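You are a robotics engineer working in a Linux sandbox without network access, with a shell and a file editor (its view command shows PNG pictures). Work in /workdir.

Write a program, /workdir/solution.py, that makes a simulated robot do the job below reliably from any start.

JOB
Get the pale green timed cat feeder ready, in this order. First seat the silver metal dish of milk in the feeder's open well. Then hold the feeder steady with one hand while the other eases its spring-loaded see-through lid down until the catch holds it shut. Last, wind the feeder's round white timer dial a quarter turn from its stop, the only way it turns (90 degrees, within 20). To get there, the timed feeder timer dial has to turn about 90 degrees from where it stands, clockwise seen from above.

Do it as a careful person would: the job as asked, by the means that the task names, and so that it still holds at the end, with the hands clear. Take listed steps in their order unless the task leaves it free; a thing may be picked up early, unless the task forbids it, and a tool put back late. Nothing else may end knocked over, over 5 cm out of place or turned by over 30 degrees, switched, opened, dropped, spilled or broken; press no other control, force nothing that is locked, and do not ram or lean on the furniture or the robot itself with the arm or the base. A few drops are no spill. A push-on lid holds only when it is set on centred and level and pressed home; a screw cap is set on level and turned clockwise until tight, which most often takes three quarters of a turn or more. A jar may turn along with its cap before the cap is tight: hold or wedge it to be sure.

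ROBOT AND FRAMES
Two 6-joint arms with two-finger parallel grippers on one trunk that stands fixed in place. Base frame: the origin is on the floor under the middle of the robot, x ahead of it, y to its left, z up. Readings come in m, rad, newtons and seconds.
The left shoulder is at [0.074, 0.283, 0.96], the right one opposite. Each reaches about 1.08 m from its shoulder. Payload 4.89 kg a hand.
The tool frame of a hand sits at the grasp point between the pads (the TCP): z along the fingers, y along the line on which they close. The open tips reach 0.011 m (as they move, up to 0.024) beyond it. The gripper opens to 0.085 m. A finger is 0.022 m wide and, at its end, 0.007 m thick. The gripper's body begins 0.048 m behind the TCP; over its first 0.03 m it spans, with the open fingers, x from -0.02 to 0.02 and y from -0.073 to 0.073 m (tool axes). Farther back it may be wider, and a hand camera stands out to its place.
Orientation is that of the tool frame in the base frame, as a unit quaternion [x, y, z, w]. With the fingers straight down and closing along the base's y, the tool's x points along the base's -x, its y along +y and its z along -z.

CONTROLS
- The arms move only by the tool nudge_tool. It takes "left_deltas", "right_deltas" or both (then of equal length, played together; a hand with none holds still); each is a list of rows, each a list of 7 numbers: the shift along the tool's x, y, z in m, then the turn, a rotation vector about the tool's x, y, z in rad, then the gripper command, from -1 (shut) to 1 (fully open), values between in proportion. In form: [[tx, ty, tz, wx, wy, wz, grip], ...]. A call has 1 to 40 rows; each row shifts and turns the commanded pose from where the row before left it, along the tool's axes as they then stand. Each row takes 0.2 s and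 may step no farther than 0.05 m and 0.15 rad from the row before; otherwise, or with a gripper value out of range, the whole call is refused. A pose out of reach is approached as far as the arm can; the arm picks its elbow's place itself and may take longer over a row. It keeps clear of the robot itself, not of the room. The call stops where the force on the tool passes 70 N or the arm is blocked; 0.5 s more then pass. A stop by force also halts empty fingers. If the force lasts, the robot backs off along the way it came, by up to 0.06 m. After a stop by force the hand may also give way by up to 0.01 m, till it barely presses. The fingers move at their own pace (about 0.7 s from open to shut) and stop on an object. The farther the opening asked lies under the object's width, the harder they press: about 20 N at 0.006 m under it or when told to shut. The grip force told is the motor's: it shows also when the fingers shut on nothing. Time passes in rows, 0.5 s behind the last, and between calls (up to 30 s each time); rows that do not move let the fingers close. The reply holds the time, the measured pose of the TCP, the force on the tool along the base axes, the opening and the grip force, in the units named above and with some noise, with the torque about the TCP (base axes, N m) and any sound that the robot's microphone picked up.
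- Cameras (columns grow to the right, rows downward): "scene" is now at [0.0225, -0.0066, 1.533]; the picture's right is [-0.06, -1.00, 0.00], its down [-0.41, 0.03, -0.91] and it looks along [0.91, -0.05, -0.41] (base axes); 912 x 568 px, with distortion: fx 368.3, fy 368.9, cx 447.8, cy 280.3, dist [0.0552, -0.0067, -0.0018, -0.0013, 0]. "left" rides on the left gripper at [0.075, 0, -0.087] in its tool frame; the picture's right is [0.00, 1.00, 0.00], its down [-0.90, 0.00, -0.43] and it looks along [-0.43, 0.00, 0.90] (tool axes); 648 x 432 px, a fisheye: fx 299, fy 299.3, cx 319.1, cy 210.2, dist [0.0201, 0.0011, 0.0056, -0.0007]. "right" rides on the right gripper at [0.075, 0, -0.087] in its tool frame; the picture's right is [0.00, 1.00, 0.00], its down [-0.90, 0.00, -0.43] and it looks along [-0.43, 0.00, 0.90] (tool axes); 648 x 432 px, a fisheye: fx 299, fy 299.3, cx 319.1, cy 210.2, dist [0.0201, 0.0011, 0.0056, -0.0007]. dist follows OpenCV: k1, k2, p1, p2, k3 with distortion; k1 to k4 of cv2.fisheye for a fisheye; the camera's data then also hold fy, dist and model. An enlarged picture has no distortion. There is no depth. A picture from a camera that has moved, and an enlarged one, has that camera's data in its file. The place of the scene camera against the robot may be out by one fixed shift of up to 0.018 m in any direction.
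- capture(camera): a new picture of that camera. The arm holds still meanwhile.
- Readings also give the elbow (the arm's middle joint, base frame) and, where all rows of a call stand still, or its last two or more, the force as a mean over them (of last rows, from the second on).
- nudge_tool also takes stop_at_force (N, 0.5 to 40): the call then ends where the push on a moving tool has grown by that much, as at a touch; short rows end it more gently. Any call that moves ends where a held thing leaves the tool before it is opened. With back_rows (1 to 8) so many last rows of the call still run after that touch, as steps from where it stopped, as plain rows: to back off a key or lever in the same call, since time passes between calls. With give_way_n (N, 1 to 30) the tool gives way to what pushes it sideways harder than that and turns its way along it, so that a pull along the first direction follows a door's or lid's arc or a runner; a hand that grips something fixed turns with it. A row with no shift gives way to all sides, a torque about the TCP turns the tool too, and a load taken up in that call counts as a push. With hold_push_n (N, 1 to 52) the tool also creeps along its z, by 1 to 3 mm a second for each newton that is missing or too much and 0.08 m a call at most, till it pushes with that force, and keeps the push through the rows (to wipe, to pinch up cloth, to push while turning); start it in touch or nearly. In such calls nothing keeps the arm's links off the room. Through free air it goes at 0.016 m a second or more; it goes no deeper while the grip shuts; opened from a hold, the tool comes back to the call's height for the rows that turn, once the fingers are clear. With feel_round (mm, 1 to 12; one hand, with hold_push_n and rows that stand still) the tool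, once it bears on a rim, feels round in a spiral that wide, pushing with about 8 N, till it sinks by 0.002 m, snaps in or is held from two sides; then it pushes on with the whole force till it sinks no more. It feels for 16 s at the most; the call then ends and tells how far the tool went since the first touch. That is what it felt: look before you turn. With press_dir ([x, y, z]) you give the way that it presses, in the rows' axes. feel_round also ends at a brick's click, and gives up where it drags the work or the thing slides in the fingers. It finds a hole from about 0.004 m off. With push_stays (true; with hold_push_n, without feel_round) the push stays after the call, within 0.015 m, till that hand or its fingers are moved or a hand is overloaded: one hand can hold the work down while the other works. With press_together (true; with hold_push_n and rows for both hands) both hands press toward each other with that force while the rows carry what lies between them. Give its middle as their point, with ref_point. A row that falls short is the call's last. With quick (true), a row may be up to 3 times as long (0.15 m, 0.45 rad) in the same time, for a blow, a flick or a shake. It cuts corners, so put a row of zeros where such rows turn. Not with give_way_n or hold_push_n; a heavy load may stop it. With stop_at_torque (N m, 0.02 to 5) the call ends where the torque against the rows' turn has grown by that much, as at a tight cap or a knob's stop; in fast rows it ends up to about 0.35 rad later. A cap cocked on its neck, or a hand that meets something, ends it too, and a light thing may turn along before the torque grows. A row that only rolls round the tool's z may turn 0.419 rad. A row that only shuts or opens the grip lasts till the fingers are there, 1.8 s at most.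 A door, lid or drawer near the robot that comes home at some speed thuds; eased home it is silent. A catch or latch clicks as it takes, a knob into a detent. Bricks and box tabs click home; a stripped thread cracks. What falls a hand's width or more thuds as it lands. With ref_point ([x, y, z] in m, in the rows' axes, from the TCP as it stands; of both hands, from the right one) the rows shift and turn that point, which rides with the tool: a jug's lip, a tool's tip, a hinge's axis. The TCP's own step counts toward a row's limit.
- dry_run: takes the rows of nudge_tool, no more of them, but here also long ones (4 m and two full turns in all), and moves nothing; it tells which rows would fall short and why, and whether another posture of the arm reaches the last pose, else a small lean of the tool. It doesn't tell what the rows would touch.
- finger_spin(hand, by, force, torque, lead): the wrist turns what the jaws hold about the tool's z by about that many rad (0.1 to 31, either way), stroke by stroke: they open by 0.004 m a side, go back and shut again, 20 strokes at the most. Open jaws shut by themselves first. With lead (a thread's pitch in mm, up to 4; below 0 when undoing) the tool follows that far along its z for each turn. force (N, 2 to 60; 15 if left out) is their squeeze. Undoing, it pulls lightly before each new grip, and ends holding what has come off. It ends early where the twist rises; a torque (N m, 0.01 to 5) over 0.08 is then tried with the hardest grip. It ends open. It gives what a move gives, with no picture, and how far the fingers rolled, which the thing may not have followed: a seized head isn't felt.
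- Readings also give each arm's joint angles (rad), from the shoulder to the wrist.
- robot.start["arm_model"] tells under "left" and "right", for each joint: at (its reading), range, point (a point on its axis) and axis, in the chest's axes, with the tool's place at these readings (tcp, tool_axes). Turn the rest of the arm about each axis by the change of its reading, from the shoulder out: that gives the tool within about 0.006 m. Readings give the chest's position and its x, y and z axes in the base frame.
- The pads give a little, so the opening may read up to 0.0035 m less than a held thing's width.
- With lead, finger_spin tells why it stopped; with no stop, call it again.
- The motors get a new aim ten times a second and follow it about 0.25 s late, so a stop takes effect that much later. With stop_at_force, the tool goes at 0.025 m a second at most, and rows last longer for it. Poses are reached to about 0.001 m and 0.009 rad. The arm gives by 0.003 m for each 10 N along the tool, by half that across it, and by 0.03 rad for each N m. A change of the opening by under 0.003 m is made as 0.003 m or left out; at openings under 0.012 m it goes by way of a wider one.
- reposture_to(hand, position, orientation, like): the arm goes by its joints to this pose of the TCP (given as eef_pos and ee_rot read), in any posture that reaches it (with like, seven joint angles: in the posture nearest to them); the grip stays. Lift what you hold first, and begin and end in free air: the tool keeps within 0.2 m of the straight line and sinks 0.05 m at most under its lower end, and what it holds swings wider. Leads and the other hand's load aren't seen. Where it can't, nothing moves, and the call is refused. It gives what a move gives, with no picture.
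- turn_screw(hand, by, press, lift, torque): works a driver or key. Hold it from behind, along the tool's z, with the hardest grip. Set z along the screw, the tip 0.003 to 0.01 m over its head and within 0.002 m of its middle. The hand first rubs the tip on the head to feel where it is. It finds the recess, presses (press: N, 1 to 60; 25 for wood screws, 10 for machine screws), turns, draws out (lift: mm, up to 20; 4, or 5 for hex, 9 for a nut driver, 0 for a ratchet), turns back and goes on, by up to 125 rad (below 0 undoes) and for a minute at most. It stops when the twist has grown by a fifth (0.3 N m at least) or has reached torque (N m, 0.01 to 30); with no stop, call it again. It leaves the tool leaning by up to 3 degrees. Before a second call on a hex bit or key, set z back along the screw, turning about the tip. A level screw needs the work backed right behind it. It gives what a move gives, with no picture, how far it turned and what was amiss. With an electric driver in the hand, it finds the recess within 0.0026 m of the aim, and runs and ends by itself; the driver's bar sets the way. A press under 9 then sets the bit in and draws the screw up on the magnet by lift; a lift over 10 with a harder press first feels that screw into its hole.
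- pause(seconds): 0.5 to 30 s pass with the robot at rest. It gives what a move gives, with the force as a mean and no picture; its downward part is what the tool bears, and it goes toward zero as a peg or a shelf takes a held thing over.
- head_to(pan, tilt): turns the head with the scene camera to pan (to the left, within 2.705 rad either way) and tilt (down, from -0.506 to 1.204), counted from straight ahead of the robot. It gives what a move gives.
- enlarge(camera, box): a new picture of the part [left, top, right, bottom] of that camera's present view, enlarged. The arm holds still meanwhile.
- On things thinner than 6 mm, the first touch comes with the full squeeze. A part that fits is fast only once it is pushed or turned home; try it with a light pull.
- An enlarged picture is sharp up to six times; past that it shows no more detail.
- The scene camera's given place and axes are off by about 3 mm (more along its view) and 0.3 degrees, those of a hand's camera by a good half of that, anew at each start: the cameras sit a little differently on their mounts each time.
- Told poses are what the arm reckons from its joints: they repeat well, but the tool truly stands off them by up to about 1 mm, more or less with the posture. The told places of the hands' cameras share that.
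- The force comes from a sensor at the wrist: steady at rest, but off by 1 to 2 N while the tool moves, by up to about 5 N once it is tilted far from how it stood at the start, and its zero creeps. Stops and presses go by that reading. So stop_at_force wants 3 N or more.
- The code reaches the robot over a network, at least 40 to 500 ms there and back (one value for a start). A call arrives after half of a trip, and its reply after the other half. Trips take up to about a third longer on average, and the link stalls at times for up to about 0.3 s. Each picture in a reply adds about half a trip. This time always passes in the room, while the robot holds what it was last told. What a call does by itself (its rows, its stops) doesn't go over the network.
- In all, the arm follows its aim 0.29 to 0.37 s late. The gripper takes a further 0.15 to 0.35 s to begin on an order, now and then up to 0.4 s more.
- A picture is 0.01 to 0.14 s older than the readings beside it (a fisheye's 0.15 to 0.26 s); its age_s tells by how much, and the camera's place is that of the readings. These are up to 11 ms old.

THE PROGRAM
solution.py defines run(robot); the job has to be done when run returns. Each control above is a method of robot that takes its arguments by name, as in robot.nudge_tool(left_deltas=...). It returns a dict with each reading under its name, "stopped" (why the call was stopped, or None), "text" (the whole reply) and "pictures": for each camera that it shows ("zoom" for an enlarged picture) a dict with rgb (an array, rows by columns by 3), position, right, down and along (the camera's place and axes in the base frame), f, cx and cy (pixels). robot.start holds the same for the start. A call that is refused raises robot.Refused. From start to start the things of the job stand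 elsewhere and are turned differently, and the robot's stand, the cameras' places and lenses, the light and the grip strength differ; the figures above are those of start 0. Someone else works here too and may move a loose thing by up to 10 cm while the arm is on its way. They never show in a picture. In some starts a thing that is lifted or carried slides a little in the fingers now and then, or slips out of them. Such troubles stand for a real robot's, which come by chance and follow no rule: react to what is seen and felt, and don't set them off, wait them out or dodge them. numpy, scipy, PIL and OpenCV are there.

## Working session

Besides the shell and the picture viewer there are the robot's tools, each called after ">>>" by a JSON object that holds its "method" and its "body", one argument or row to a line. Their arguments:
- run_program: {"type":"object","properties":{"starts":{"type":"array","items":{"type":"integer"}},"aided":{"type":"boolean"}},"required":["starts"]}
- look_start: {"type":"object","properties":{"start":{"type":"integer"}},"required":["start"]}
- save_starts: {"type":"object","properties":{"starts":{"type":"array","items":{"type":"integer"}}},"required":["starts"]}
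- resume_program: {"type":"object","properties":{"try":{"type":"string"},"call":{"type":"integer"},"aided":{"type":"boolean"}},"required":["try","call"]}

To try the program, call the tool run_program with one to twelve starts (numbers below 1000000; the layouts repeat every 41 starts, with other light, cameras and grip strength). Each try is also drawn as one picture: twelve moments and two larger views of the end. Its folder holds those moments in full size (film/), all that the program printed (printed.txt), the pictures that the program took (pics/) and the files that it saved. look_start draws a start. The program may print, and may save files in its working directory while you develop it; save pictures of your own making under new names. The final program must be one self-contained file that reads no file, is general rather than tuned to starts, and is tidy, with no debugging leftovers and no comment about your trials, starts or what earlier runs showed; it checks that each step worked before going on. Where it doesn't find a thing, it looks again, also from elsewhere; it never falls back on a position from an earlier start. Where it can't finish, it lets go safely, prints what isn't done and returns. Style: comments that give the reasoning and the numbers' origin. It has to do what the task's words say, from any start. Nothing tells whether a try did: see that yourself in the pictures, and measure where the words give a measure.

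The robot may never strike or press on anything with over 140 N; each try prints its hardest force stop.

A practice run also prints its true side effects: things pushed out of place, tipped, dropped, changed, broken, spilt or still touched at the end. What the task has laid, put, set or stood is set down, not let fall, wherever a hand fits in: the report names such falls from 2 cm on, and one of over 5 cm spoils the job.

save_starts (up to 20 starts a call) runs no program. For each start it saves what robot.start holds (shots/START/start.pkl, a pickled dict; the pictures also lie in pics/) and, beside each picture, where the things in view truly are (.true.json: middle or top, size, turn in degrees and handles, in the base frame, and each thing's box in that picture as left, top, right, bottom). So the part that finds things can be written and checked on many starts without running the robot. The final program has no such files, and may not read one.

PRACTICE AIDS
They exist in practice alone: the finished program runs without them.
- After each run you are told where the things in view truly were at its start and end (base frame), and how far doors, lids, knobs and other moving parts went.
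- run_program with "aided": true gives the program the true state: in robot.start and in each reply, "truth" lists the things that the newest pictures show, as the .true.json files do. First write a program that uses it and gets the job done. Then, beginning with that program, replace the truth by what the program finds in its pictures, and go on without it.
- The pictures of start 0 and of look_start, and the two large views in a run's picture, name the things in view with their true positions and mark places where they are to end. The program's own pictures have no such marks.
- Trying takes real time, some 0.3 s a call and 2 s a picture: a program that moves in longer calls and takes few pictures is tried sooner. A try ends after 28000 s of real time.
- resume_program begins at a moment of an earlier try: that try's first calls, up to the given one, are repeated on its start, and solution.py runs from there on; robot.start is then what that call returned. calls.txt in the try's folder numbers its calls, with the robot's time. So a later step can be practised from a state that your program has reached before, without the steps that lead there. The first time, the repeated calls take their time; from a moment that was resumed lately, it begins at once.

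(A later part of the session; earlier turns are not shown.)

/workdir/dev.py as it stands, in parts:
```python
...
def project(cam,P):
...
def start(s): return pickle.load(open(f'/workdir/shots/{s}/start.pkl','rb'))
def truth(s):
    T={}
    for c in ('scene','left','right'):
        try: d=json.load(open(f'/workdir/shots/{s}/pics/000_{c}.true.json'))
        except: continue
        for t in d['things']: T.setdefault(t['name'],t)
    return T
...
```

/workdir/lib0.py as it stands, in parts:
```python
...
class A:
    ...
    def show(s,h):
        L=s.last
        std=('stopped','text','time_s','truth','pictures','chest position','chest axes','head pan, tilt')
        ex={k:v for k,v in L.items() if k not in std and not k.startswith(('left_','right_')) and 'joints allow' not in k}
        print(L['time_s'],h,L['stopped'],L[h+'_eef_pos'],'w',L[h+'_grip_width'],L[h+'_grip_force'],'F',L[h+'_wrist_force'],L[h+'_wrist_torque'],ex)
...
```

```bash
cd /workdir; cat > corner_test.py <<'E'
from dev import *
def sample(c,P):
    uv=project(c,P).astype(np.float32)
    return cv2.remap(np.log(c['rgb'].astype(np.float32)+8),uv[...,0],uv[...,1],cv2.INTER_LINEAR,borderMode=cv2.BORDER_REPLICATE)
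def step(v,n):
    k=np.r_[np.ones(n),-np.ones(n)]/n
    r=np.convolve(v,k,'valid'); i=r.argmax(); return i+n-0.5,r[i]
res={}
for s in range(40):
    c=start(s)['pictures']['scene']; T=truth(s); f=T['timed feeder']['centre']
    xs=np.arange(0.45,0.9,0.003); ys=np.arange(f[1]-0.45,f[1]-0.1,0.01)
    X,Y=np.meshgrid(xs,ys,indexing='ij'); L=sample(c,np.stack([X,Y,0*X+0.775],-1))
    i,a=step(np.median(L[...,0]-L[...,2],1),6); fx=0.45+0.003*i
    ys=np.arange(f[1]-0.15,f[1]+0.35,0.003); zs=np.arange(0.62,0.73,0.01)
    Y,Z=np.meshgrid(ys,zs,indexing='ij'); L=sample(c,np.stack([0*Y+fx+0.02,Y,Z],-1))
    i,b=step(-np.median(L[...,2],1),8); ly=ys[0]+0.003*i
    res[s]=(fx,ly)
    print(s,round(fx,3),round(ly,3),round(a,2),round(b,2),'feeder rel',np.round([f[0]-fx,f[1]-ly],3),T['timed feeder']['tilt'],T.get('cat basket',{}).get('centre'),T.get('cat basket',{}).get('size'))
pickle.dump(res,open('corners.pkl','wb'))
E
python3 corner_test.py
```

```text
0 0.716 0.286 0.49 1.53 feeder rel [ 0.16  -0.067] 0 None None
1 0.728 0.314 0.51 1.44 feeder rel [ 0.138 -0.098] 0 None None
2 0.67 0.318 0.51 1.52 feeder rel [ 0.348 -0.098] 0 [0.915, 0.665, 0.947] [0.405, 0.405, 0.119]
3 0.644 0.236 0.5 1.57 feeder rel [ 0.109 -0.05 ] 0 None None
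4 0.686 0.265 0.51 1.45 feeder rel [ 0.138 -0.131] 0 [0.915, 0.615, 0.947] [0.405, 0.405, 0.119]
5 0.674 0.253 0.5 1.45 feeder rel [ 0.207 -0.056] 0 None None
6 0.698 0.188 0.52 1.4 feeder rel [ 0.263 -0.082] 0 None None
7 0.644 0.302 0.51 1.48 feeder rel [ 0.168 -0.088] 0 None None
8 0.722 0.198 0.47 1.37 feeder rel [ 0.116 -0.116] 0 None None
9 0.716 0.26 0.51 1.4 feeder rel [ 0.236 -0.113] 0 None None
10 0.724 0.254 0.5 1.47 feeder rel [ 0.231 -0.119] 0 None None
11 0.694 0.262 0.53 1.51 feeder rel [ 0.133 -0.176] 0 None None
12 0.698 0.254 0.46 1.42 feeder rel [ 0.172 -0.146] 0 None None
13 0.668 0.202 0.5 1.5 feeder rel [ 0.28  -0.164] 0 None None
14 0.626 0.27 0.48 1.7 feeder rel [ 0.182 -0.097] 0 None None
15 0.698 0.241 0.48 1.38 feeder rel [ 0.236 -0.056] 0 None None
16 0.698 0.312 0.47 1.58 feeder rel [ 0.235 -0.154] 0 None None
17 0.694 0.296 0.49 1.48 feeder rel [ 0.076 -0.097] 0 None None
18 0.682 0.194 0.51 1.39 feeder rel [ 0.184 -0.107] 0 None None
19 0.638 0.242 0.51 1.57 feeder rel [ 0.128 -0.089] 0 None None
20 0.68 0.202 0.47 1.35 feeder rel [ 0.16  -0.107] 0 None None
21 0.724 0.198 0.47 1.4 feeder rel [ 0.239 -0.092] 0 None None
22 0.728 0.237 0.48 1.32 feeder rel [ 0.148 -0.125] 0 None None
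23 0.632 0.244 0.52 1.66 feeder rel [ 0.172 -0.116] 0 None None
24 0.718 0.312 0.49 1.5 feeder rel [ 0.142 -0.082] 0 None None
25 0.668 0.258 0.5 1.45 feeder rel [ 0.228 -0.134] 0 None None
26 0.746 0.246 0.49 1.34 feeder rel [ 0.163 -0.1  ] 0 None None
27 0.686 0.32 0.48 1.61 feeder rel [ 0.056 -0.104] 0 None None
28 0.629 0.213 0.46 1.49 feeder rel [ 0.201 -0.142] 0 None None
29 0.622 0.246 0.5 1.62 feeder rel [ 0.294 -0.089] 0 None None
30 0.682 0.294 0.5 1.44 feeder rel [ 0.122 -0.067] 0 None None
31 0.692 0.256 0.49 1.42 feeder rel [ 0.221 -0.098] 0 None None
32 0.73 0.266 0.49 1.38 feeder rel [ 0.115 -0.077] 0 None None
33 0.668 0.207 0.48 1.4 feeder rel [ 0.167 -0.125] 0 None None
34 0.718 0.316 0.52 1.56 feeder rel [ 0.194 -0.113] 0 None None
35 0.68 0.29 0.5 1.54 feeder rel [ 0.224 -0.094] 0 None None
36 0.641 0.262 0.47 1.58 feeder rel [ 0.143 -0.113] 0 None None
37 0.688 0.238 0.5 1.4 feeder rel [ 0.139 -0.089] 0 None None
38 0.688 0.196 0.48 1.4 feeder rel [ 0.146 -0.086] 0 None None
39 0.692 0.2 0.52 1.42 feeder rel [ 0.238 -0.092] 0 None None
```

```bash
mkdir -p /workdir/src; cd /workdir; cat > src/a_model.py <<'E'
"""Get the timed cat feeder ready: seat the dish, shut the lid, wind the dial.

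The feeder stands at any turn near the end of the arms' reach, so no fixed
choice of hand or tool direction serves. The program finds the things in its
pictures, searches for hand poses that a model of the arms can reach without
touching anything, and checks each step by touch, sound or sight.
Lengths are in m and angles in rad.
"""
from collections import namedtuple

import cv2
import numpy as np
from scipy.spatial.transform import Rotation

UP = np.array([0.0, 0.0, 1.0])
HANDS = ("left", "right")
OTHER = {"left": "right", "right": "left"}
rad = np.radians

# Sizes of the things, measured in enlarged pictures. The feeder's frame lies
# under its middle at floor height: x to the right and y to the hinge, as seen
# from its controls.
COUNTER_Z = 0.800
SCALE_Z = 0.818
DECK_Z = 0.861                                   # top of the feeder's body
BODY_X, BODY_FRONT, BODY_BACK = 0.083, -0.123, 0.118
WELL = np.array([0.0, 0.040, 0.811])             # middle of the well's floor
WELL_X, WELL_Y = 0.075, 0.070                    # half of its inner size
KEY = np.array([0.050, -0.080, 0.866])           # top of the orange catch key
KEY_X, KEY_Y = 0.012, 0.009
DIAL = np.array([-0.035, -0.083, 0.8755])        # middle of the knob's head
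DIAL_R, DIAL_TOP = 0.014, 0.879
HINGE = np.array([0.0, 0.121, 0.865])
LID_LENGTH, LID_HALF_THICK, LID_TAB = 0.158, 0.0025, 0.012
LID_OPEN = rad(105)
DISH_R, DISH_FOOT_R, DISH_HEIGHT = 0.0632, 0.051, 0.040
DISH_WALL = rad(17.5)                            # outward lean of its wall

JAW_MAX = 0.085
DISH_JAW = 0.030       # open round the dish's wall: 13 mm to spare on each side
RELEASE_JAW = 0.013    # all that the well's corner leaves room for
DIAL_JAW = 0.046       # 9 mm to spare on each side of the knob
DISH_BITE = 0.023      # deeper, and the finger's knuckle lands on the feeder


class GiveUp(Exception):
    """The job can't be carried on."""


# ------------------------------------------------------------------ geometry

def vec(x, y, z):
    return np.stack(np.broadcast_arrays(x, y, z), -1).astype(float)


def unit(v):
    return v / (np.linalg.norm(v, axis=-1, keepdims=True) + 1e-12)


def dot(a, b):
    return (a * b).sum(-1)


def turn(axis, angle):
    """Rotation matrices about the x, y or z axis (0, 1, 2), for any array of angles."""
    angle = np.asarray(angle, float)
    i, j = (axis + 1) % 3, (axis + 2) % 3
    m = np.zeros(angle.shape + (3, 3))
    m[..., axis, axis] = 1
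    m[..., i, i] = m[..., j, j] = np.cos(angle)
    m[..., j, i] = np.sin(angle)
    m[..., i, j] = -np.sin(angle)
    return m


def pointing(bearing, tilt, roll=0.0):
    """A tool tilted from straight down toward a bearing; with no roll its camera trails."""
    return turn(2, bearing) @ turn(1, np.pi - np.asarray(tilt)) @ turn(2, roll)


def wrap(angle):
    return (angle + np.pi) % (2 * np.pi) - np.pi


def ring(radius, count):
    a = np.arange(count) * 2 * np.pi / count
    return radius * vec(np.cos(a), np.sin(a), 0)


def placed(feeder, points):
    """Feeder-frame points in the base frame, for a feeder pose (x, y, turn)."""
    return np.asarray(points) @ turn(2, feeder[2]).T + [feeder[0], feeder[1], 0]


def local(feeder, points):
    """The reverse of placed."""
    return (np.asarray(points) - [feeder[0], feeder[1], 0]) @ turn(2, feeder[2])


# A box whose edges along its own z are rounded; fully rounded it is a cylinder.
Solid = namedtuple("Solid", "centre axes half rounding")


def box(low, high, feeder=(0, 0, 0), rounding=0.0):
    low, high = np.array(low, float), np.array(high, float)
    return Solid(placed(feeder, (low + high) / 2), turn(2, feeder[2]), (high - low) / 2, rounding)


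def post(centre, radius, top, feeder=(0, 0, 0)):
    x, y = centre[:2]
    return box((x - radius, y - radius, 0), (x + radius, y + radius, top), feeder, radius)


def distance(points, solids):
    """Signed distance from each point to the nearest of the solids."""
    flat = np.ascontiguousarray(points.reshape(-1, 3).T, np.float32)
    nearest = np.full(flat.shape[1], 9, np.float32)
    for s in solids:
        axes = s.axes.T.astype(np.float32)
        reach = np.float32(s.half - [s.rounding, s.rounding, 0])[:, None]
        x, y, z = np.abs(axes @ flat - np.float32(s.centre @ s.axes)[:, None]) - reach
        side = corner_distance(x, y) - np.float32(s.rounding)
        np.minimum(nearest, corner_distance(side, z), out=nearest)
    return nearest.reshape(points.shape[:-1])


def corner_distance(a, b):
    outside = np.sqrt(np.maximum(a, 0) ** 2 + np.maximum(b, 0) ** 2)
    return outside + np.minimum(np.maximum(a, b), 0)


def room_solids(corner):
    """What stands round the work, from the front left corner of the counter."""
    at = (corner[0], corner[1], 0)
    return [box((0.45, -2, 0), (1, 2, 2), at),               # wall
            box((0.28, -2, 1.31), (1, -0.2, 2), at),         # shelf and its brackets
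            box((0.03, 0.135, 0), (1, 1, 0.89), at),         # cat tree
            post((0.265, 0.355), 0.2, 1.0, at),              # basket on it
            post((0.387, -0.36), 0.04, 0.94, at),            # kibble jar
            post((0.33, -0.59), 0.065, 0.945, at),           # jug
            box((0, -1.5, 0), (1, 0, COUNTER_Z), at)]


def on_counter(corner, points):
    """How far the points lie inside the counter's front and left edges."""
    return np.minimum(points[..., 0] - corner[0], corner[1] - points[..., 1])


def body_solid(feeder):
    return box((-BODY_X, BODY_FRONT, 0), (BODY_X, BODY_BACK, DECK_Z), feeder)


def wall_solids(feeder):
    """The feeder's body with its well left hollow."""
    front, back = WELL[1] - WELL_Y, WELL[1] + WELL_Y
    return [box((-BODY_X, BODY_FRONT, 0), (BODY_X, front, DECK_Z), feeder),
            box((-BODY_X, back, 0), (BODY_X, BODY_BACK, DECK_Z), feeder),
            box((-BODY_X, front, 0), (-WELL_X, back, DECK_Z), feeder),
            box((WELL_X, front, 0), (BODY_X, back, DECK_Z), feeder)]


def key_solid(feeder):
    return box(KEY - [KEY_X, KEY_Y, 0.01], KEY + [KEY_X, KEY_Y, 0], feeder)


def dial_solid(feeder):
    return post(DIAL, DIAL_R, DIAL_TOP, feeder)


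def lid_point(across, radius, angle):
    """A point in the lid's plane, in the feeder's frame."""
    return HINGE + vec(across, -radius * np.cos(angle), radius * np.sin(angle))


def lid_solid(feeder, angle):
    return Solid(placed(feeder, lid_point(LID_TAB / 2, LID_LENGTH / 2, angle)),
                 turn(2, feeder[2]) @ turn(0, -angle),
                 np.array([BODY_X + LID_TAB / 2, LID_LENGTH / 2, LID_HALF_THICK]), 0.0)


def lid_sweep(feeder):
    """The cylinder in which the lid swings."""
    return Solid(placed(feeder, HINGE + [LID_TAB / 2, 0, 0]), turn(2, feeder[2]) @ turn(1, np.pi / 2),
                 np.array([LID_LENGTH, LID_LENGTH, BODY_X + LID_TAB / 2]), LID_LENGTH)


def feeder_solids(feeder, lid_angle):
    return [body_solid(feeder), key_solid(feeder), dial_solid(feeder), lid_solid(feeder, lid_angle)]


# ---------------------------------------------------------------- the robot

def tip_reach(jaw):
    """How far the fingertips stand beyond the TCP; they swing on links of 57 mm."""
    return np.sqrt(0.0572 ** 2 - (jaw / 2 - 0.0052) ** 2) - 0.033


# Which of the balls that stand for an arm are its fingers, and its camera.
TIPS, FINGERS, BEHIND_FINGERS, CAMERA = slice(0, 8), slice(0, 16), slice(16, None), 36


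def hand_balls(jaw):
    """Balls (x, y, z, radius) that fill the gripper, in its tool frame."""
    h, tip = jaw / 2, tip_reach(jaw)
    elbow_y, elbow_z = 0.057 + h / 4, -0.067 - 0.3 * h
    fourfold = [(0.007, h + 0.0035, tip - 0.004, 0.004),          # pad
                (0.0045, h + 0.0065, tip - 0.0135, 0.0065),
                (0.0045, h + 0.0065, tip - 0.024, 0.0065),
                (0.0045, h + 0.0065, tip - 0.034, 0.0065),
                (0.009, h + 0.008, tip - 0.045, 0.007),           # knuckles
                (0.008, h + 0.0255, tip - 0.049, 0.0065),
                (0.009, h / 2 + 0.011, -0.042, 0.011),            # links
                (0.007, (h + 0.0255 + elbow_y) / 2, (tip - 0.049 + elbow_z) / 2, 0.01),
                (0.007, elbow_y, elbow_z, 0.01)]
    balls = [(i * x, j * y, z, r) for x, y, z, r in fourfold for i in (1, -1) for j in (1, -1)]
    balls += [(0.083, 0, -0.104, 0.023), (-0.043, 0, -0.104, 0.022),   # camera, box opposite
              (0, 0.022, -0.076, 0.022), (0, -0.022, -0.076, 0.022)]   # palm
    balls += [(0, 0, z, 0.04) for z in (-0.125, -0.16, -0.2, -0.24, -0.275)]
    return np.array(balls)


# joints: heading, shoulder, elbow, pitch of the wrist link, wrist bend, roll.
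# spare: what is left of the reach. balls, radii: the arm's bulk.
Posture = namedtuple("Posture", "joints spare balls radii")


class Arm:
    """One arm with its elbow up and its wrist link ahead, as it stands at the start."""

    # Link lengths and sideways offsets, as robot.start["arm_model"] gives them.
    UPPER, FORE, LINK, HAND = 0.425, 0.392, 0.100, 0.242
    UPPER_IN, FORE_IN, WRIST_IN = 0.138, 0.007, 0.134
    ROLL_LIMIT = 3.054

    def __init__(self, hand, start):
        self.side = 1 if hand == "left" else -1
        self.base = np.add(start["chest position"], start["arm_model"][hand]["point"][0])

    def bearing(self, point):
        return np.arctan2(point[1] - self.base[1], point[0] - self.base[0])

    def solve(self, position, axes):
        """Joints and spare reach for arrays of tool poses."""
        z = axes[..., 2]
        wrist = position - self.HAND * z - self.base
        out = np.maximum(np.hypot(wrist[..., 0], wrist[..., 1]), self.WRIST_IN)
        heading = np.arctan2(wrist[..., 1], wrist[..., 0]) + self.side * np.arcsin(self.WRIST_IN / out)
        ahead, left = vec(np.cos(heading), np.sin(heading), 0), vec(-np.sin(heading), np.cos(heading), 0)
        link = unit(np.cross(z, left))
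        end = wrist - self.LINK * link
        far, high = dot(end, ahead), end[..., 2]
        span = np.hypot(far, high)
        a, b = self.UPPER, self.FORE
        elbow = np.arccos(np.clip((span ** 2 - a * a - b * b) / (2 * a * b), -1, 1))
        shoulder = np.arctan2(far, high) - np.arctan2(b * np.sin(elbow), a + b * np.cos(elbow))
        pitch = np.arctan2(-link[..., 2], dot(link, ahead))
        bend = np.arccos(np.clip(dot(z, left), -1, 1))
        roll = np.arctan2(dot(axes[..., 1], link), -dot(axes[..., 0], link))
        return np.stack([heading, shoulder, elbow, pitch, bend, roll], -1), a + b - span

    def links(self, joints):
        heading, shoulder, elbow, pitch = np.moveaxis(joints, -1, 0)[:4]
        ahead, left = vec(np.cos(heading), np.sin(heading), 0), vec(-np.sin(heading), np.cos(heading), 0)

        def from_upright(angle):
            return ahead * np.sin(angle)[..., None] + UP * np.cos(angle)[..., None]

        return left, from_upright(shoulder), from_upright(shoulder + elbow), from_upright(pitch + np.pi / 2)

    def pose(self, joints):
        """The tool's position and axes for arrays of joints."""
        left, upper, fore, link = self.links(joints)
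        bend, roll = joints[..., 4, None], joints[..., 5, None]
        z = np.sin(bend) * np.cross(left, link) + np.cos(bend) * left
        x = -link * np.cos(roll) - np.cross(z, link) * np.sin(roll)
        position = (self.base + self.UPPER * upper + self.FORE * fore - self.side * self.WRIST_IN * left
                    + self.LINK * link + self.HAND * z)
        return position, np.stack([x, np.cross(z, x), z], -1)

    def posture(self, position, axes, jaw):
        joints, spare = self.solve(position, axes)
        left, upper, fore, link = self.links(joints)
        inward = -self.side * left
        hand = hand_balls(jaw)
        # Rows: how far along the upper arm, forearm, inward and wrist link; then the radius.
        limbs = np.array(
            [(u, 0, self.UPPER_IN, 0, 0.055) for u in (0.25, 0.34, self.UPPER)]
            + [(self.UPPER, 0, i, 0, 0.058) for i in (0.02, 0.08)]
            + [(self.UPPER, f, self.FORE_IN, 0, 0.042) for f in np.linspace(0.09, self.FORE, 7)]
            + [(self.UPPER, self.FORE, i, 0, 0.042) for i in (-0.012, 0.05, 0.095)]
            + [(self.UPPER, self.FORE, self.WRIST_IN, k, 0.042) for k in (-0.02, 0.02, 0.06)])
        balls = np.concatenate([position[..., None, :] + hand[:, :3] @ np.swapaxes(axes, -1, -2),
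                                self.base + limbs[:, :4] @ np.stack([upper, fore, inward, link], -2)], -2)
        return Posture(joints, spare, balls, np.r_[hand[:, 3], limbs[:, 4]])


def gaps(posture, solids):
    """The clearance of each of an arm's balls."""
    return distance(posture.balls, solids) - posture.radii


def gap_between(one, other):
    """The least clearance between two arms."""
    a, b = np.float32(one.balls), np.float32(other.balls)
    square = a @ np.swapaxes(-2 * b, -1, -2)
    square += dot(a, a)[..., :, None]
    square += dot(b, b)[..., None, :]
    apart = np.sqrt(np.maximum(square, 0, out=square), out=square)
    apart -= np.float32(one.radii[:, None] + other.radii)
    return apart.min((-1, -2))
E
cat > src/b_plan.py <<'E'


# ------------------------------------------------------------------ planning
# A plan is judged by its margins: each is 0 at a limit and 1 where there is
# room enough. All functions here take a whole batch of candidates at once.

Plan = namedtuple("Plan", "cost worst values")


def search(judge, low, high, rng, first=600, size=120, rounds=14):
    """Cross-entropy search in a box; judge gives (list of margins, further cost)."""
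    low, high = np.array(low, float), np.array(high, float)

    def rate(shares):
        margins, extra = judge(low + shares * (high - low))
        margins = np.stack([np.reshape(m, (len(shares), -1)).min(1) for m in margins], 1)
        # Comfort is traded freely; a margin near its limit weighs much more.
        cost = np.maximum(1 - margins, 0) ** 2 + 10 * np.maximum(0.3 - margins, 0)
        return np.column_stack([cost.sum(1) + extra, margins.min(1), shares])

    pool = rate(rng.random((first, len(low))))
    for _ in range(rounds):
        pool = pool[np.argsort(pool[:, 0])[:size // 5]]
        elite = pool[:, 2:]
        # Children of the best few, spread as the elite is: several basins can live on.
        parents = elite[rng.integers(len(elite) // 2, size=size)]
        steps = elite[rng.integers(len(elite), size=size)] - elite[rng.integers(len(elite), size=size)]
        children = parents + steps * rng.random((size, 1)) + rng.normal(0, 0.01, parents.shape)
        pool = np.vstack([pool, rate(np.clip(children, 0, 1))])
    best = pool[pool[:, 0].argmin()]
    return Plan(best[0], best[1], low + best[2:] * (high - low))


def best_plan(searches, attempts=3, good=0.5):
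    """The best (choice, plan) of a dict of searches, searching again while it is tight."""
    found = []
    for _ in range(attempts):
        found += [(choice, run_search()) for choice, run_search in searches.items()]
        choice, plan = min(found, key=lambda f: (f[1].worst < 0, f[1].cost))
        if plan.worst > good:
            break
    return (choice, plan) if plan.worst >= 0 else (None, None)


def reach_margins(posture):
    """Margins of a run of poses against the arm's reach and joint limits."""
    bend, roll = posture.joints[..., 4], posture.joints[..., 5]
    # The roll can't pass through its half turn; a jump in it shows such a pass.
    jump = np.abs(np.diff(roll, axis=-1, prepend=roll[..., :1]))
    return [(posture.spare - 0.003) / 0.015,
            (1.2 - np.abs(bend - np.pi / 2)) / 0.2,          # well off the wrist's singular bends
            np.minimum((Arm.ROLL_LIMIT - 0.05 - np.abs(roll)) / 0.2, (2.5 - jump) / 2)]


def room_margin(posture, corner):
    """The fingers may come close to the counter; the rest stays above the bowl and scale too."""
    gap = gaps(posture, room_solids(corner))
    gap[..., FINGERS] += 0.015
    return (gap - 0.012) / 0.02


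def dish_grip(foot, azimuth, lean, side):
    """The tool pose that pinches the wall of a level dish, whose foot is at foot.

    The pads lie flat on the sloping wall at that azimuth, so the dish stays level.
    lean swings the hand about the line between the pads; side puts the camera to
    the one or the other side.
    """
    upright = turn(2, azimuth) @ turn(1, np.pi + DISH_WALL) @ turn(2, side * np.pi / 2)
    axes = upright @ turn(1, lean)
    rim = foot + (DISH_R - 0.001) * vec(np.cos(azimuth), np.sin(azimuth), 0) + DISH_HEIGHT * UP
    bite = rim + (DISH_BITE - 0.01) * upright[..., 2]
    return bite - (tip_reach(0) - 0.01) * axes[..., 2], axes


def seat_of(feeder, azimuth):
    """Where the dish's foot goes: 3 mm off the well's middle, to leave the outer finger room."""
    return placed(feeder, WELL) - 0.003 * vec(np.cos(azimuth), np.sin(azimuth), 0)


HOVER_Z = DECK_Z + 0.022    # the dish's foot clears the feeder even if it slides in the fingers
BACK_OFF = 0.07             # how far a hand stands back along its fingers before and after a grip


def carry_height(feeder, points, start_z):
    """The foot's height: low, so that a slip is harmless, and rising at 45 degrees to the feeder."""
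    flat = points * [1, 1, 0] + UP * COUNTER_Z
    ramps = [top - np.maximum(distance(flat, [solid]) - DISH_R - 0.015, 0)
             for solid, top in ((body_solid(feeder), HOVER_Z), (dial_solid(feeder), DIAL_TOP + 0.018))]
    return np.maximum(np.maximum(*ramps), max(start_z, SCALE_Z) + 0.022)


def carry_path(values, dish, feeder, count):
    """Places of the dish's foot and azimuths of the grip from the pick to above the well."""
    pick, put, _, bulge_x, bulge_y, bulge_turn, skew = np.moveaxis(values, -1, 0)[..., None]
    t = np.linspace(0, 1, count)
    bulge = np.sin(np.pi * t ** np.exp(skew))
    feet = dish + t[:, None] * (seat_of(feeder, put) - dish) + bulge[..., None] * vec(bulge_x, bulge_y, 0)
    feet[..., 2] = carry_height(feeder, feet, dish[2])
    return feet, pick + t * (put - pick) + bulge * bulge_turn


def plan_dish(arm, side, dish, feeder, corner, rng):
    """Search the grip's azimuth at the pick and in the well, its lean and the way between."""
    lid = lid_solid(feeder, LID_OPEN)
    solids = feeder_solids(feeder, LID_OPEN)
    outline = np.vstack([ring(DISH_R, 16) + UP * DISH_HEIGHT, ring(DISH_FOOT_R, 8)])

    def judge(values):
        pick, put, lean = values[:, :1], values[:, 1:2], values[:, 2:3]
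        back = np.array([0, BACK_OFF / 2, BACK_OFF])[:, None]
        p, axes = dish_grip(dish, pick, lean, side)
        taking = arm.posture(p - back * axes[..., 2], np.repeat(axes, 3, 1), DISH_JAW)
        p, axes = dish_grip(seat_of(feeder, put), put, lean, side)
        leaving = arm.posture(p - back * axes[..., 2], np.repeat(axes, 3, 1), RELEASE_JAW)
        feet, azimuths = carry_path(values, dish, feeder, 12)
        carrying = arm.posture(*dish_grip(feet, azimuths, lean, side), 0.004)
        load = feet[:, :, None] + outline
        runs = (taking, carrying, leaving)
        margins = list(np.min([[m.min(1) for m in reach_margins(run)] for run in runs], 0))
        margins += [np.concatenate([room_margin(run, corner) for run in runs], 1),
                    (gaps(taking, solids) - 0.004) / 0.012,
                    (gaps(carrying, solids) - 0.005) / 0.015,
                    (gaps(leaving, solids[1:]) - 0.003) / 0.012,
                    (gaps(leaving, wall_solids(feeder))[..., FINGERS] - 0.0005) / 0.006,
                    (gaps(leaving, wall_solids(feeder))[..., BEHIND_FINGERS] + 0.006) / 0.007,
                    (distance(load, [lid] + room_solids(corner)[:-1]) - 0.006) / 0.014]
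        length = np.linalg.norm(np.diff(feet, axis=1), axis=-1).sum(1)
        swing = np.abs(np.diff(azimuths, axis=1)).sum(1)
        overhang = np.maximum(0.04 - on_counter(corner, feet).min(1), 0)
        return margins, 2 * length + 0.15 * swing + 1.5 * lean[:, 0] ** 2 + 10 * overhang

    home = arm.bearing(dish) + np.pi, arm.bearing(feeder) + np.pi
    return search(judge, [home[0] - 2.4, home[1] - 2.4, -0.7, -0.25, -0.1, -1, -0.7],
                  [home[0] + 2.4, home[1] + 2.4, 0.7, 0.25, 0.1, 1, 0.7], rng, rounds=18)


NOSE = 0.016          # the shut fingertips act as a ball this far beyond the TCP,
NOSE_R = 0.009        # of about this radius
HOLD_RISE = 0.04      # the holding hand comes straight down from this high


def nose_pose(point, axes):
    return point - NOSE * axes[..., 2], axes


def hold_pose(values, feeder):
    """The pose of the hand whose shut fingertips rest on the feeder's deck."""
    x, y, bearing, tilt, roll = np.moveaxis(values, -1, 0)[:5]
    return nose_pose(placed(feeder, vec(x, y, DECK_Z + NOSE_R)), pointing(bearing, tilt, roll))


def lid_path(values, feeder, shares):
    """Poses of the hand whose fingertips go round the hinge from behind the lid to its top."""
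    values = values[..., None]
    start, end = values[..., 6:11, :], values[..., 6:11, :] + values[..., 11:16, :]
    across, radius, bearing, tilt, roll = np.moveaxis(start + shares * (end - start), -2, 0)
    angle = values[..., 5, :] * (1 - shares) + shares * (NOSE_R + LID_HALF_THICK) / radius
    return nose_pose(placed(feeder, lid_point(across, radius, angle)), pointing(bearing, tilt, roll))


def lid_angles(posture, feeder):
    """For each of an arm's balls, the angle at which it would stop the opening lid."""
    x, y, z = np.moveaxis(local(feeder, posture.balls) - HINGE, -1, 0)
    radius = np.hypot(y, z)
    beyond = np.hypot(np.maximum(np.abs(x) - BODY_X, 0), np.maximum(radius - LID_LENGTH, 0))
    bulk = np.sqrt(np.maximum(posture.radii ** 2 - beyond ** 2, 0))
    angle = np.arctan2(z, -y) % (2 * np.pi) - (bulk + LID_HALF_THICK) / radius
    return np.where(bulk > 0, angle, np.pi)


def plan_lid(holder, pusher, feeder, corner, rng):
    """Search where one hand presses on the deck, and the other hand's way with the lid."""
    solids = feeder_solids(feeder, LID_OPEN)
    shares = np.linspace(0, 1, 8)

    def judge(values):
        p, axes = hold_pose(values[:, None], feeder)
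        hold = holder.posture(p + [[0, 0, 0], [0, 0, HOLD_RISE]], np.repeat(axes, 2, 1), 0)
        held = hold._replace(balls=hold.balls[:, :1])
        p, axes = lid_path(values, feeder, shares)
        nose = local(feeder, p + NOSE * axes[..., 2]) - HINGE
        way = np.concatenate([p[:, :1] - BACK_OFF * axes[:, :1, :, 2], p, p[:, -1:] + HOLD_RISE * UP], 1)
        push = pusher.posture(way, axes[:, np.r_[0, :len(shares), -1]], 0)
        entry, end = push._replace(balls=push.balls[:, :2]), push._replace(balls=push.balls[:, -2])
        stops = lid_angles(push._replace(balls=push.balls[:, 1:-1]), feeder)
        radius = np.hypot(nose[..., 1], nose[..., 2])
        # How far the lid runs ahead of the fingertips. Much lead means that its edge
        # rides up the hand at a flat angle, where it can wedge.
        lead = (np.arctan2(nose[..., 2], -nose[..., 1]) - stops.min(-1))[:, :-1] * radius[:, :-1]
        inside = np.minimum(LID_LENGTH - radius, BODY_X - np.abs(nose[..., 0]))
        margins = reach_margins(hold) + reach_margins(push) + [
            room_margin(hold, corner), room_margin(push, corner),
            (gaps(hold, solids[1:3]) - 0.006) / 0.008,                     # off the key and the dial
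            (gaps(hold, [lid_sweep(feeder)]) - 0.004) / 0.008,
            (gaps(held, solids[:1])[..., BEHIND_FINGERS] - 0.002) / 0.008,
            (on_counter(corner, hold.balls[:, 0, 0]) + 0.02) / 0.04,       # no press on an overhang
            (gaps(entry, solids) - 0.003) / 0.006,
            (gaps(end, feeder_solids(feeder, 0))[..., BEHIND_FINGERS] - 0.002) / 0.008,
            (gaps(push, solids[1:3]) - 0.006) / 0.008,
            (inside - 0.007) / 0.008, (radius - 0.05) / 0.05, (0.06 - lead) / 0.035,
            (gap_between(push._replace(balls=push.balls[:, 1::2]), held) - 0.012) / 0.025,
            (gap_between(end, hold._replace(balls=hold.balls[:, 0])) - 0.012) / 0.025]
        return margins, 0.2 * values[:, 3] ** 2 + 0.1 * (values[:, 13:] ** 2).sum(1)

    hold_way, push_way = holder.bearing(feeder), pusher.bearing(feeder)
    ranges = [(-0.07, 0.07), (-0.112, -0.05), (hold_way - 1.5, hold_way + 1.5), (0, 1.2), (-np.pi, np.pi),
              (rad(110), rad(140)),
              (-0.075, 0.075), (0.07, 0.15), (push_way - 1.3, push_way + 1.3), (0, 1.3), (-np.pi, np.pi),
              (-0.08, 0.08), (-0.05, 0.05), (-0.7, 0.7), (-0.6, 0.6), (-1, 1)]
    return search(judge, *np.transpose(ranges), rng, size=100, rounds=45)


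def dial_path(values, feeder, angles):
    """Poses of a hand that holds the knob's head and has turned it clockwise by these angles."""
    bearing, tilt = values[..., :1], values[..., 1:2]
    axes = pointing(bearing - angles, tilt)
    # The pads meet the head 8 mm from their tips; tilted, their corners need a little more height.
    rise = np.maximum(DECK_Z + 0.003 + 0.008 * np.cos(tilt) + 0.01 * np.sin(tilt) - DIAL[2], 0)
    head = placed(feeder, DIAL) + rise[..., None] * UP
    return head - (tip_reach(2 * DIAL_R) - 0.008) * axes[..., 2], axes


DIAL_RISE = 0.05


def plan_dial(arm, feeder, corner, stroke, rng):
    """Search the bearing and tilt from which one stroke turns the dial that far."""
    solids = feeder_solids(feeder, 0)

    def judge(values):
        p, axes = dial_path(values, feeder, np.linspace(0, stroke, 7))
        way = np.concatenate([p[:, :1] + DIAL_RISE * UP, p, p[:, -1:] + DIAL_RISE * UP], 1)
        run = arm.posture(way, axes[:, np.r_[0, :7, -1]], DIAL_JAW)
        margins = reach_margins(run) + [room_margin(run, corner),
                                        (gaps(run, solids)[..., BEHIND_FINGERS] - 0.003) / 0.01]
        return margins, values[:, 1] ** 2

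    way = arm.bearing(feeder) + stroke / 2
    return search(judge, [way - 1.5, 0], [way + 1.5, 1.0], rng, first=300, size=60, rounds=8)
E
cat > offl.py <<'E'
import sys,time,pickle
exec(open('/workdir/src/a_model.py').read()+open('/workdir/src/b_plan.py').read())
import dev
def layout(s):
    T=dev.truth(s); st=dev.start(s); f=T['timed feeder']; d=T['feeder dish']['centre']
    c=np.array(pickle.load(open('/workdir/corners.pkl','rb'))[s])+[-0.014,0.006]
    return {h:Arm(h,st) for h in HANDS},np.array([*f['centre'][:2],rad(f['yaw'])]),np.array([d[0],d[1],SCALE_Z]),c,st
np.set_printoptions(precision=2,suppress=True,linewidth=200)
if __name__=='__main__':
  what=sys.argv[1]
  for s in (map(int,sys.argv[2:]) if len(sys.argv)>2 else range(40)):
    arms,F,D,C,st=layout(s); rng=np.random.default_rng(0); t=time.time()
    if what=='ik':
        for h in HANDS:
            p=np.array(st[h+'_eef_pos']);R=Rotation.from_quat(st[h+'_ee_rot']).as_matrix()
            q,sp=arms[h].solve(p,R); print(q,st[h+'_joint angles'])
            R=pointing(0.3,0.5,1.0); q,sp=arms[h].solve(p,R); p2,R2=arms[h].pose(q); print(np.abs(p2-p).max(),np.abs(R2-R).max())
    if what=='dial':
        r={h:plan_dial(arms[h],F,C,rad(104),rng) for h in HANDS}
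    if what=='dish':
        r={(h,k):plan_dish(arms[h],k,D,F,C,rng) for h in HANDS for k in (1,-1)}
    if what=='lid':
        r={h:plan_lid(arms[h],arms[OTHER[h]],F,C,rng) for h in HANDS}
    if what!='ik':
        b=min(r,key=lambda k:r[k].cost)
        print(s,round(np.degrees(F[2])),' '.join(f'{v.cost:.1f}/{v.worst:.2f}' for v in r.values()),'|',b,r[b].values,f'{time.time()-t:.1f}s',flush=True)
E
export OMP_NUM_THREADS=1; python3 offl.py ik 0; python3 offl.py dial
```

```text
[ 0.1  -0.13  1.48 -0.    1.57  0.1 ] [-0.098, -0.131, 0.0, 1.478, 1.346, 1.571, -0.098]
8.931744233109384e-14 1.6653345369377348e-16
[ 0.41  0.02  1.44 -0.    1.57  0.41] [0.407, 0.017, 0.0, 1.438, 1.457, 1.571, 0.407]
7.982503547054876e-14 1.1102230246251565e-16
0 -90 0.0/1.10 0.7/0.84 | left [-0.12  0.  ] 0.2s
1 -84 0.0/1.10 0.4/0.93 | left [-0.13  0.  ] 0.2s
2 -178 25.1/-1.22 403.1/-14.15 | left [0.78 0.53] 0.2s
3 -95 0.0/1.10 0.0/0.99 | left [-0.21  0.  ] 0.2s
4 -78 0.0/1.10 0.0/1.00 | left [-0.24  0.  ] 0.2s
5 -91 0.0/1.10 0.5/0.88 | left [-0.14  0.  ] 0.2s
6 48 28.6/-1.65 30.7/-1.84 | left [0.49 0.66] 0.2s
7 180 0.0/1.10 59.9/-3.53 | left [-0.15  0.  ] 0.3s
8 140 0.0/0.99 9.3/-0.33 | left [0.58 0.17] 0.2s
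9 145 15.4/-0.80 195.9/-9.06 | left [0.67 0.56] 0.2s
10 151 14.7/-0.75 188.0/-8.78 | left [0.67 0.56] 0.2s
11 18 0.0/1.10 0.0/1.10 | left [0.16 0.  ] 0.2s
12 -60 0.0/1.10 0.0/1.00 | left [-0.25  0.  ] 0.2s
13 177 1.3/0.30 71.2/-4.10 | left [0.59 0.54] 0.2s
14 -101 0.0/1.10 0.1/0.96 | left [-0.2  0. ] 0.2s
15 84 11.0/-0.49 119.4/-6.23 | left [0.61 0.58] 0.2s
16 -29 0.0/1.10 0.2/0.96 | left [-0.17  0.  ] 0.2s
17 -91 0.0/1.10 0.0/0.99 | left [-0.18  0.  ] 0.2s
18 -35 0.0/1.10 0.0/1.10 | left [-0.27  0.  ] 0.2s
19 6 0.0/1.10 0.0/1.10 | left [-0.24  0.  ] 0.2s
20 -130 0.0/1.10 0.2/0.96 | left [-0.27  0.  ] 0.2s
21 129 56.2/-2.51 169.6/-8.15 | left [0.61 0.65] 0.2s
22 111 0.2/0.94 42.2/-2.55 | left [0.57 0.49] 0.1s
23 -72 0.0/1.10 0.0/1.10 | left [-0.25  0.  ] 0.1s
24 -82 0.0/1.10 0.4/0.87 | left [-0.11  0.  ] 0.2s
25 18 0.0/0.97 0.2/0.95 | left [0.48 0.2 ] 0.2s
26 79 0.4/0.91 52.3/-3.06 | left [0.56 0.65] 0.2s
27 179 0.0/1.10 9.4/-0.32 | left [-0.17  0.  ] 0.2s
28 -100 0.0/1.10 0.0/1.00 | left [-0.3  0. ] 0.2s
29 -8 0.0/1.00 0.2/0.97 | left [0.54 0.  ] 0.2s
30 105 0.0/1.10 39.8/-2.41 | left [-0.13  0.  ] 0.2s
31 -132 0.0/1.10 40.7/-2.46 | left [-0.18  0.  ] 0.1s
32 96 0.0/0.97 42.5/-2.55 | left [0.63 0.18] 0.2s
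33 82 0.1/0.97 0.3/0.93 | left [0.49 0.34] 0.2s
34 -105 0.0/1.10 27.2/-1.61 | left [-0.13  0.  ] 0.2s
35 114 0.3/0.97 142.8/-7.15 | left [0.67 0.5 ] 0.2s
36 -24 0.0/1.10 0.0/1.10 | left [-0.24  0.  ] 0.2s
37 -157 0.0/1.10 6.0/-0.08 | left [-0.22  0.  ] 0.1s
38 -73 0.0/1.10 0.0/1.10 | left [-0.26  0.  ] 0.2s
39 2 0.1/0.99 0.2/0.95 | left [0.47 0.28] 0.2s
```

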